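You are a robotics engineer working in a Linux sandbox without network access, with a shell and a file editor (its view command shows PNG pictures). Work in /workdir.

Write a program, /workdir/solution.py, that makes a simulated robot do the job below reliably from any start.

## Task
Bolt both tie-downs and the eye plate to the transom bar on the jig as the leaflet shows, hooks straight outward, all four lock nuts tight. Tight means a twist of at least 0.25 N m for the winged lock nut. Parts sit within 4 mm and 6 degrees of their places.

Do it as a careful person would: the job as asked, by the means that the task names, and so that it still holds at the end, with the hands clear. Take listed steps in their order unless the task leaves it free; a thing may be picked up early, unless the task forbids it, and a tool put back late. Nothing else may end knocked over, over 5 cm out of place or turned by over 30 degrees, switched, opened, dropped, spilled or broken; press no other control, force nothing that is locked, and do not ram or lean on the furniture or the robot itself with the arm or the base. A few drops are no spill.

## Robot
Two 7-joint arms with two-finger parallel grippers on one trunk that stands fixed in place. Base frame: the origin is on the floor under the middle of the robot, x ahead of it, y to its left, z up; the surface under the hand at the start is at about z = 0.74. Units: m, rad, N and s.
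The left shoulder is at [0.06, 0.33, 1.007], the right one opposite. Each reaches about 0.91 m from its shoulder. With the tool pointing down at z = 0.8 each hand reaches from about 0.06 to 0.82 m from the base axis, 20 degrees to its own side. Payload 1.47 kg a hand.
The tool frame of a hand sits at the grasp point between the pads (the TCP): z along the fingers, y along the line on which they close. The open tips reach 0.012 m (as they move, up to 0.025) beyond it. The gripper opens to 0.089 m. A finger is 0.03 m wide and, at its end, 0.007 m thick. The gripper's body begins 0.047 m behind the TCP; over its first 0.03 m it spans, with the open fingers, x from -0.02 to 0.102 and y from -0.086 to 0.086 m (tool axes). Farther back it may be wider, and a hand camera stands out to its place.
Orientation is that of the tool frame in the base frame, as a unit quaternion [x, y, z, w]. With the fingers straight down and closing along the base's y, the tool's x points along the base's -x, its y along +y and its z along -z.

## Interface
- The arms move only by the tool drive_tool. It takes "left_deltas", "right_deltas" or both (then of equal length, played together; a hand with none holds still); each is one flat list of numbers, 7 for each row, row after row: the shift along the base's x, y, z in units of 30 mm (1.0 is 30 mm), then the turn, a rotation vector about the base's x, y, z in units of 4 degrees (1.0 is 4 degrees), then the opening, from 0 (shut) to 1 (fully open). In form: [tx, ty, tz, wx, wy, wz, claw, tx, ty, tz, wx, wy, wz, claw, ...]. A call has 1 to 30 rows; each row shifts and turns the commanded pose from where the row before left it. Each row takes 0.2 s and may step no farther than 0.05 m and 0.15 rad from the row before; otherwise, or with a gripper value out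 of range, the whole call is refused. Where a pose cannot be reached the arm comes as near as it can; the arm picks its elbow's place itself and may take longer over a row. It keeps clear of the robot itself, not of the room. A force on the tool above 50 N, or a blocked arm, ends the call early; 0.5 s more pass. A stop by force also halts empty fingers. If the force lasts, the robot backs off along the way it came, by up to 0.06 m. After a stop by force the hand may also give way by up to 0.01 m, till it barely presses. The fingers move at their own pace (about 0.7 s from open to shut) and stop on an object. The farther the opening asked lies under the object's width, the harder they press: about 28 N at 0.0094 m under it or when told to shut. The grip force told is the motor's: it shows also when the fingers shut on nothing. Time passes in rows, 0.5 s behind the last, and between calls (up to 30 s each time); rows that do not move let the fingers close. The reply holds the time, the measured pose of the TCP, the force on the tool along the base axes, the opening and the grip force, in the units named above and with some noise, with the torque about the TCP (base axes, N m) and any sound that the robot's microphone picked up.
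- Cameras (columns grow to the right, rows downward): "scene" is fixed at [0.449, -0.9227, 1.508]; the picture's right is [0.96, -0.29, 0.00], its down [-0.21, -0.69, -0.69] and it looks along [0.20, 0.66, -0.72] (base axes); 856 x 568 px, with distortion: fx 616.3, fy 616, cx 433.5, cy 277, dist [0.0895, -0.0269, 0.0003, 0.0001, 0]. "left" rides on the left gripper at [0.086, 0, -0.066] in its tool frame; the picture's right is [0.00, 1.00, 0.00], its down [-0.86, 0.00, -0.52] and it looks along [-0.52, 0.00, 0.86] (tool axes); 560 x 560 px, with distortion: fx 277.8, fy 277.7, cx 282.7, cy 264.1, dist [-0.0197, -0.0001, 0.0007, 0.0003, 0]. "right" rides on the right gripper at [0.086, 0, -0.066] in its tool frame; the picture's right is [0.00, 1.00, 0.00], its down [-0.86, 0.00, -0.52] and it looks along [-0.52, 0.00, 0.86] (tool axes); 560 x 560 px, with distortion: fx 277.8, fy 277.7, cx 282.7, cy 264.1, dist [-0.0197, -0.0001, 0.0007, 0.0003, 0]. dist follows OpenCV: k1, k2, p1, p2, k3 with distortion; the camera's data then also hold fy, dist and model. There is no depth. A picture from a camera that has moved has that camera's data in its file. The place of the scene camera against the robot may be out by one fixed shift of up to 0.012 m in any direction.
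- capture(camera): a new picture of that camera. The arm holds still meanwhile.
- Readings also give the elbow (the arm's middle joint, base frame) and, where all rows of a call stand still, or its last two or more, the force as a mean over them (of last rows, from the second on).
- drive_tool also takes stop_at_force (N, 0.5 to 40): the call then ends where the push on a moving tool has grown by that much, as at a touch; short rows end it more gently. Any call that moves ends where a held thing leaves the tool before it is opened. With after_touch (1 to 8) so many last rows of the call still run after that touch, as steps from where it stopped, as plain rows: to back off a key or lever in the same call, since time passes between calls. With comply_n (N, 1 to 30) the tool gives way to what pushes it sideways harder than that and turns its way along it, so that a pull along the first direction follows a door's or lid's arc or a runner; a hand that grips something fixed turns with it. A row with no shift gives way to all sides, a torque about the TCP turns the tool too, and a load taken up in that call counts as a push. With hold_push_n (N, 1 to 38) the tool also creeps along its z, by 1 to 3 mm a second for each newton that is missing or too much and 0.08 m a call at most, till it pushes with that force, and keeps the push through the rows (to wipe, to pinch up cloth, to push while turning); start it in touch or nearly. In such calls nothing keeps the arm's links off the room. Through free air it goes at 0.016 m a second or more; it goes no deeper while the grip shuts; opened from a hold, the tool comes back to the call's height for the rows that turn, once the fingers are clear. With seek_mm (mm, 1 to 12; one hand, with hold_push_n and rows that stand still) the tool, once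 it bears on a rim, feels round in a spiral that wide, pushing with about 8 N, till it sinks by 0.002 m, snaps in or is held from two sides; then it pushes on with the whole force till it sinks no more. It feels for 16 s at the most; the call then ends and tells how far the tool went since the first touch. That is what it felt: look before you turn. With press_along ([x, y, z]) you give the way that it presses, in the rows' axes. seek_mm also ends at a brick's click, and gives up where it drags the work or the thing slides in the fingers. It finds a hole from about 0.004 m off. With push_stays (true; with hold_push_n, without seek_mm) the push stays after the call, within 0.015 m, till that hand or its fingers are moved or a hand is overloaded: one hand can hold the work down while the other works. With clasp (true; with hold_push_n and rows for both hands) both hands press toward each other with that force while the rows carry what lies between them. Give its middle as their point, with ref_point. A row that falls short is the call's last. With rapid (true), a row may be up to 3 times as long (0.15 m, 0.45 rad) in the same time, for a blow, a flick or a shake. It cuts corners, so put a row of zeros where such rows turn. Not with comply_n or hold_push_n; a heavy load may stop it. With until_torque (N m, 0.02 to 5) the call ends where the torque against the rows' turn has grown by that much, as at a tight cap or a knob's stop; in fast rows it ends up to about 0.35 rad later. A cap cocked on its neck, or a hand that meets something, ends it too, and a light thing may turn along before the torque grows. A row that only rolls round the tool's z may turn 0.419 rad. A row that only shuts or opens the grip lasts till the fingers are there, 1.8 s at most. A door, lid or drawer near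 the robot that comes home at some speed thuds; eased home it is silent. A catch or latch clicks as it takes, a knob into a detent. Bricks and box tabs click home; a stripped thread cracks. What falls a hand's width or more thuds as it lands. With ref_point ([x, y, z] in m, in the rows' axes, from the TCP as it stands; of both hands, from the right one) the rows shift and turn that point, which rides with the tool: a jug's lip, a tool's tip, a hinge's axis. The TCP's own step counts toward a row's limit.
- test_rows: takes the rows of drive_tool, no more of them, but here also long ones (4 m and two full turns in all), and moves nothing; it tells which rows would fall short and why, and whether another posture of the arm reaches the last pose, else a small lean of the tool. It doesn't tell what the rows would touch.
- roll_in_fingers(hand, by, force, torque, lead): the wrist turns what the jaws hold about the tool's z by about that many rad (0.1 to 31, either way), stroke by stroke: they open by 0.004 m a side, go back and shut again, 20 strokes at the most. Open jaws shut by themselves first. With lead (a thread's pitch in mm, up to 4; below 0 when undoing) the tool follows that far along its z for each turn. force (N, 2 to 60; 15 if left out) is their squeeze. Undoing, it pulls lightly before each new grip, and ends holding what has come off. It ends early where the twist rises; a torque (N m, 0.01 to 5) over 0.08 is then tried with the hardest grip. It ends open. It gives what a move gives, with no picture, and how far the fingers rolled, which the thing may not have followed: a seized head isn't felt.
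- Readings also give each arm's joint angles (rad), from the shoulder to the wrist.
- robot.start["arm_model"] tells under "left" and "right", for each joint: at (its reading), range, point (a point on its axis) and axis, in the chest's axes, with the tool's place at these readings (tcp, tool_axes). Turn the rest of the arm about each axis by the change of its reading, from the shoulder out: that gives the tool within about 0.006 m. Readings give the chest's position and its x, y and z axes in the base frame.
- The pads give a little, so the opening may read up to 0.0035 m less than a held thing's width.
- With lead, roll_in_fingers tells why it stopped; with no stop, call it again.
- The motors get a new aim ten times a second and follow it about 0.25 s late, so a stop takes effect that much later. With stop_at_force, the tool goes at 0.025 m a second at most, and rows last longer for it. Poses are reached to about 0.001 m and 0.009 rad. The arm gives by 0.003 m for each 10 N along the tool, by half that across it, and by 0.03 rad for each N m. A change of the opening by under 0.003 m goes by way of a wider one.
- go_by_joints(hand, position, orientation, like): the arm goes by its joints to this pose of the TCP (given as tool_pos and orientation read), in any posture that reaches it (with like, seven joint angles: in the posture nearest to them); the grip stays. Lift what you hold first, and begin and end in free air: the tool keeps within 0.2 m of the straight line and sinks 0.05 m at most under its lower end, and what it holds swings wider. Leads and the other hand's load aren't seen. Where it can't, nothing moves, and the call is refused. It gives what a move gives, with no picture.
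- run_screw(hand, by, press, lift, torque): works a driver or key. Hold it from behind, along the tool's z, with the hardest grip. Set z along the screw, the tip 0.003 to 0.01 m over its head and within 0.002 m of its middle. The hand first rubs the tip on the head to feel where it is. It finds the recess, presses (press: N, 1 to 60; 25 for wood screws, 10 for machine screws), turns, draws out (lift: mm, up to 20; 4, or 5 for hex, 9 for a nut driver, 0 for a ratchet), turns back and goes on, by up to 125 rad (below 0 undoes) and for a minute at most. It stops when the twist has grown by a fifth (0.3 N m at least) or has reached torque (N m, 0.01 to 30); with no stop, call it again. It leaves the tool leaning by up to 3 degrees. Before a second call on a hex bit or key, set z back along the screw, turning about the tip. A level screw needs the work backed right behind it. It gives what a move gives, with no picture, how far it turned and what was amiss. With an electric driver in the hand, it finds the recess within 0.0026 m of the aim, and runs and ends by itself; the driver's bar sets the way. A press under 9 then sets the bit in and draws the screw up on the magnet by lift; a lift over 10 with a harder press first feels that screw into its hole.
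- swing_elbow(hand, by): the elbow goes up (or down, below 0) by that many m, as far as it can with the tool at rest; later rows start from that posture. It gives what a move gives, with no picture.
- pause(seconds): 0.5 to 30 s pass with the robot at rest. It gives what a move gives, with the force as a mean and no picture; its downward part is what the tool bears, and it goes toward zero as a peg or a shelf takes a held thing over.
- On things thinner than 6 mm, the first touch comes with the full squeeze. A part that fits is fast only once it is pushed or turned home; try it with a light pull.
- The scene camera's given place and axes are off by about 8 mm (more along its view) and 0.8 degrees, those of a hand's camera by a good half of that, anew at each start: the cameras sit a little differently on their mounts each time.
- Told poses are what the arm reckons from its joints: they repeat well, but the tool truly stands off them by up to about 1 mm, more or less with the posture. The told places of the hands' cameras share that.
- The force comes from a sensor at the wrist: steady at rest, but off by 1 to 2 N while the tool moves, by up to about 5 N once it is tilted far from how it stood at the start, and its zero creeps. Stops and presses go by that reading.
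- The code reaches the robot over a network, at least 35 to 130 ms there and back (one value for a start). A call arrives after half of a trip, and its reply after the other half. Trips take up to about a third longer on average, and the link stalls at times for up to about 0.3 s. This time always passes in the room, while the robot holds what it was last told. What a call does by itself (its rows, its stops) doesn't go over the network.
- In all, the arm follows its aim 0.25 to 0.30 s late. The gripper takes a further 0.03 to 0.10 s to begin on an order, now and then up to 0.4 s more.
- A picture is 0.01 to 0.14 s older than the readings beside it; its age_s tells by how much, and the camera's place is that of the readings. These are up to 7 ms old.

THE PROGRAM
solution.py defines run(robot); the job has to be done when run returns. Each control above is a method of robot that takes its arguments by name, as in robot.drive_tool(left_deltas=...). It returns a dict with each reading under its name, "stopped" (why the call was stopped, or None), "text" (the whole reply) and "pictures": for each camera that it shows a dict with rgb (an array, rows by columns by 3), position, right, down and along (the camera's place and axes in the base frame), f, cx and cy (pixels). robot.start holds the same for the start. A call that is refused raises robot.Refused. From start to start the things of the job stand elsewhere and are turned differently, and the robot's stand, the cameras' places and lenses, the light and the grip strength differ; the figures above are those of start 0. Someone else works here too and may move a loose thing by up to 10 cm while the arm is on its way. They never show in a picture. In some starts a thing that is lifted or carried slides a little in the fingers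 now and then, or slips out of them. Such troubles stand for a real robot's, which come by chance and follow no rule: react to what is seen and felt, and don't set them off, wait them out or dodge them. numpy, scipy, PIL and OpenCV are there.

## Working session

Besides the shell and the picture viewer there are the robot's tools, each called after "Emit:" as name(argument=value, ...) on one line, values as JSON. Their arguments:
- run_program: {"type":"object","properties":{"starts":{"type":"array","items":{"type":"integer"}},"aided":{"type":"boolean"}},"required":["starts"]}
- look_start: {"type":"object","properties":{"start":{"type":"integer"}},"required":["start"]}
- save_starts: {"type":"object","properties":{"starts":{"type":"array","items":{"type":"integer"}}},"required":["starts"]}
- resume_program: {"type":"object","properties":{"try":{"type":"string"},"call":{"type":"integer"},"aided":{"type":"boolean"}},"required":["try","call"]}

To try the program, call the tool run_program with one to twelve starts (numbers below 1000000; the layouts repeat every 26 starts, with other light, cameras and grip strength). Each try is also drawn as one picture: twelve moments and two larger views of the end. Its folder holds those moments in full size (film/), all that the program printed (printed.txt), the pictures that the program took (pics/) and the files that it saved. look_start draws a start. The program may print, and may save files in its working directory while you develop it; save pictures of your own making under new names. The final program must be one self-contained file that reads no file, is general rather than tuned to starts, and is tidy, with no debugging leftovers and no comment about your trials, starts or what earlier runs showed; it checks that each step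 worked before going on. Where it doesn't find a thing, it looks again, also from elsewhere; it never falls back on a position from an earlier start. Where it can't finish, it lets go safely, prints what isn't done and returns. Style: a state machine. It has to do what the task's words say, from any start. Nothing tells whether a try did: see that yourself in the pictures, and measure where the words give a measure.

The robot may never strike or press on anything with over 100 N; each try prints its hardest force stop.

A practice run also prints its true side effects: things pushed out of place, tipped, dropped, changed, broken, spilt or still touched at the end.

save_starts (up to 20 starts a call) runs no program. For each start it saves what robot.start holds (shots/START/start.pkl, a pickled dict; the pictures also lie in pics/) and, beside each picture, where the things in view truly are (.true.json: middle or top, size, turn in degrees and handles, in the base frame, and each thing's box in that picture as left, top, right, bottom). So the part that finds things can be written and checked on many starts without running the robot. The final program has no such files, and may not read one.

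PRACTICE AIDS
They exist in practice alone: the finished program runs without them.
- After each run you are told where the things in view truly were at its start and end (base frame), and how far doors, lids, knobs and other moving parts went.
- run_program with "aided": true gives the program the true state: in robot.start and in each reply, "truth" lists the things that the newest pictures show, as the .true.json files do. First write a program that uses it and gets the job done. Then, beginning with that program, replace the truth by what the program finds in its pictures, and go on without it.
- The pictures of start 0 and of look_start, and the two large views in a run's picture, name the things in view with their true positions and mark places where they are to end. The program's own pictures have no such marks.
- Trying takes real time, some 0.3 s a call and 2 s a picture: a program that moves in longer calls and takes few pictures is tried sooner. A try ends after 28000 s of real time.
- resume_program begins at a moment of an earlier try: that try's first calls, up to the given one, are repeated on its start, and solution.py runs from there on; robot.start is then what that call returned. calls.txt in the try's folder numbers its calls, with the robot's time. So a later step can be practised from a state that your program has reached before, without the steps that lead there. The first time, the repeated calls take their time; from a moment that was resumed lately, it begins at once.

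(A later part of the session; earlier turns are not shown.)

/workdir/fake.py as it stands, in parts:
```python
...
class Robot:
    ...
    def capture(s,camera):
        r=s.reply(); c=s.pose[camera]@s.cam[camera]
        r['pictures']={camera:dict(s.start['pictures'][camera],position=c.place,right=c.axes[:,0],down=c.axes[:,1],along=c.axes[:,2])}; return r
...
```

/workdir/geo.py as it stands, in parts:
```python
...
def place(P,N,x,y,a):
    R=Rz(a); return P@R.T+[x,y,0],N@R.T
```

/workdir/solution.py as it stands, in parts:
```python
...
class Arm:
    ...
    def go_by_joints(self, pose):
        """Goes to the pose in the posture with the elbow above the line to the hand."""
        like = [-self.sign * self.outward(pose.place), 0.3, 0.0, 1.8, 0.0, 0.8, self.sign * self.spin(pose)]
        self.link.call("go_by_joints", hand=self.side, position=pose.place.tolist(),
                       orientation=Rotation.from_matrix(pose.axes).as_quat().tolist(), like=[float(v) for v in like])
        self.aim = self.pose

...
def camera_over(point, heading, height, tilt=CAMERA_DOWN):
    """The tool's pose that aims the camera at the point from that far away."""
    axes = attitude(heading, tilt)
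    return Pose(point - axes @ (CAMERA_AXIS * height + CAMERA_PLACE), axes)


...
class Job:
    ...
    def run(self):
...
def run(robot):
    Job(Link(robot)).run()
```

View /workdir/view/z199.png

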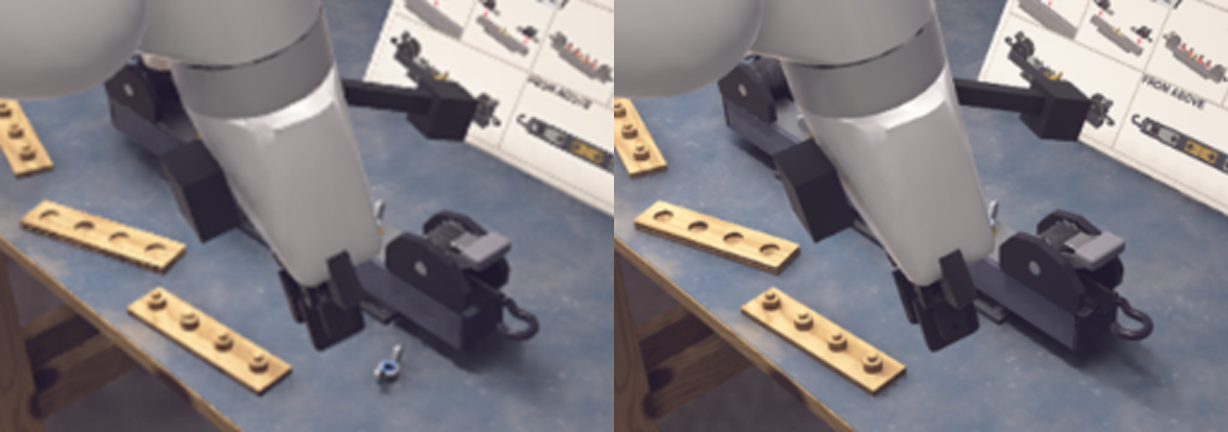

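```bash
cd /workdir; cmp solution.py old/final_031.py && python3 - <<'E'
import solution as s, numpy as np
from scipy.spatial.transform import Rotation
out=[]
for h,d in((0.30,0.0),):
    p=s.camera_over(np.array([.685,-.115,.80]),0.0,h,20*s.DEG); out.append((p.place.round(4).tolist(),Rotation.from_matrix(p.axes).as_quat().round(5).tolist()))
print(out)
pos,q=out[0]
open('look_only.py','w').write(f'''def run(robot):
    robot.go_by_joints(hand="right", position={pos}, orientation={q})
    robot.capture(camera="right")
    robot.capture(camera="scene")
''')
E
cp look_only.py solution.py; cat solution.py
```

```text
[([0.6851, -0.115, 1.0027], [0.98481, 0.0, 0.17365, 0.0])]
def run(robot):
    robot.go_by_joints(hand="right", position=[0.6851, -0.115, 1.0027], orientation=[0.98481, 0.0, 0.17365, 0.0])
    robot.capture(camera="right")
    robot.capture(camera="scene")
```

Emit:
resume_program(try="031_start199", call=808, aided=false)

```text
start 199: the program ran to its end; ended at 1576 s after 3 calls; force stops 0; side effects: none; picture: runs/032_start199/film.png
truly, at the start (base frame, m): short hex bolt middle [0.526, 0.06, 0.777], turned -71.0 degrees; wide backing washer middle [0.614, 0.316, 0.76], turned -107.0 degrees; small gold washer middle [0.521, -0.127, 0.76], turned -85.0 degrees; short hex bolt middle [0.54, 0.02, 0.777], turned -71.0 degrees; wide backing washer middle [0.599, 0.269, 0.76], turned -107.0 degrees; small gold washer middle [0.525, -0.17, 0.76], turned -85.0 degrees; short hex bolt middle [0.554, -0.019, 0.777], turned -71.0 degrees; wide backing washer middle [0.585, 0.221, 0.76], turned -107.0 degrees; small gold washer middle [0.529, -0.213, 0.76], turned -85.0 degrees; short hex bolt middle [0.568, -0.059, 0.777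], turned -71.0 degrees; wide backing washer middle [0.57, 0.173, 0.76], turned -107.0 degrees; small gold washer middle [0.533, -0.256, 0.76], turned -85.0 degrees; transom bar middle [0.842, -0.058, 0.759], turned -88.0 degrees; gold eye plate middle [0.762, -0.39, 0.761], turned 94.0 degrees; retractable tie-down middle [0.716, 0.282, 0.771], turned -105.0 degrees; retractable tie-down middle [0.723, -0.587, 0.771], turned -78.0 degrees
truly, at the end (base frame, m): short hex bolt middle [0.685, 0.005, 0.785], turned -96.0 degrees; wide backing washer middle [0.685, 0.005, 0.761], turned -135.0 degrees; small gold washer middle [0.685, 0.005, 0.804], turned -48.0 degrees; short hex bolt middle [0.685, -0.067, 0.785], turned -97.0 degrees; wide backing washer middle [0.685, -0.068, 0.761], turned -135.0 degrees; small gold washer middle [0.685, -0.068, 0.804], turned -44.0 degrees; short hex bolt middle [0.685, -0.163, 0.785], turned -96.0 degrees; wide backing washer middle [0.685, -0.163, 0.761], turned -165.0 degrees; small gold washer middle [0.686, -0.163, 0.804], turned -37.0 degrees; short hex bolt middle [0.685, -0.235, 0.785], turned -96.0 degrees; wide backing washer middle [0.685, -0.235, 0.761], turned -165.0 degrees; small gold washer middle [0.684, -0.235, 0.804], turned -43.0 degrees; transom bar middle [0.685, -0.115, 0.781], turned -90.0 degrees; gold eye plate middle [0.686, -0.115, 0.82], turned 90.0 degrees; retractable tie-down middle [0.686, 0.095, 0.831], turned 90.0 degrees; retractable tie-down middle [0.685, -0.325, 0.831], turned -90.0 degrees
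```

```bash
cd /workdir; cp old/final_031.py solution.py; cmp solution.py runs/031_start199/solution.py && echo restored; ls runs | tail -2; ls runs/$(ls runs | tail -1)/pics | tail
```

```text
restored
031_start202
032_start199
871_right.json
871_right.png
872_scene.json
872_scene.png
```

View /workdir/runs/032_start199/pics/871_right.png

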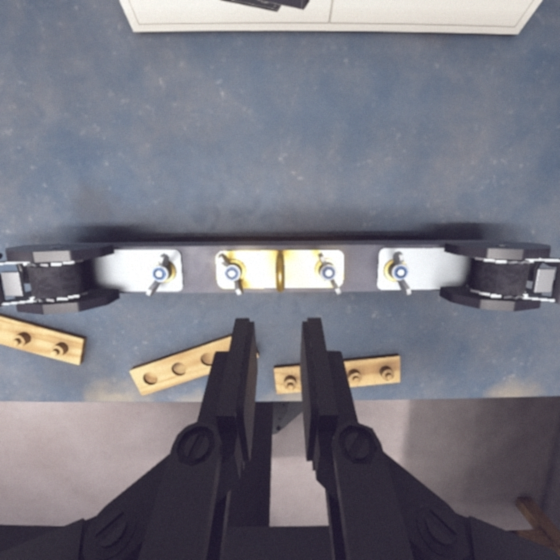

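```bash
cd /workdir; cmp solution.py runs/031_start183/solution.py && python3 -c "import solution; print('final build in place', solution.run)"; head -3 solution.py; tail -4 solution.py; grep -cE "dbg|#D|open\(" solution.py
```

```text
final build in place <function run at 0x7ff7e5f87060>
"""Bolts two tie-downs and an eye plate to a transom bar, as the leaflet shows."""
from contextlib import suppress
from dataclasses import dataclass, replace


def run(robot):
    Job(Link(robot)).run()
0
```

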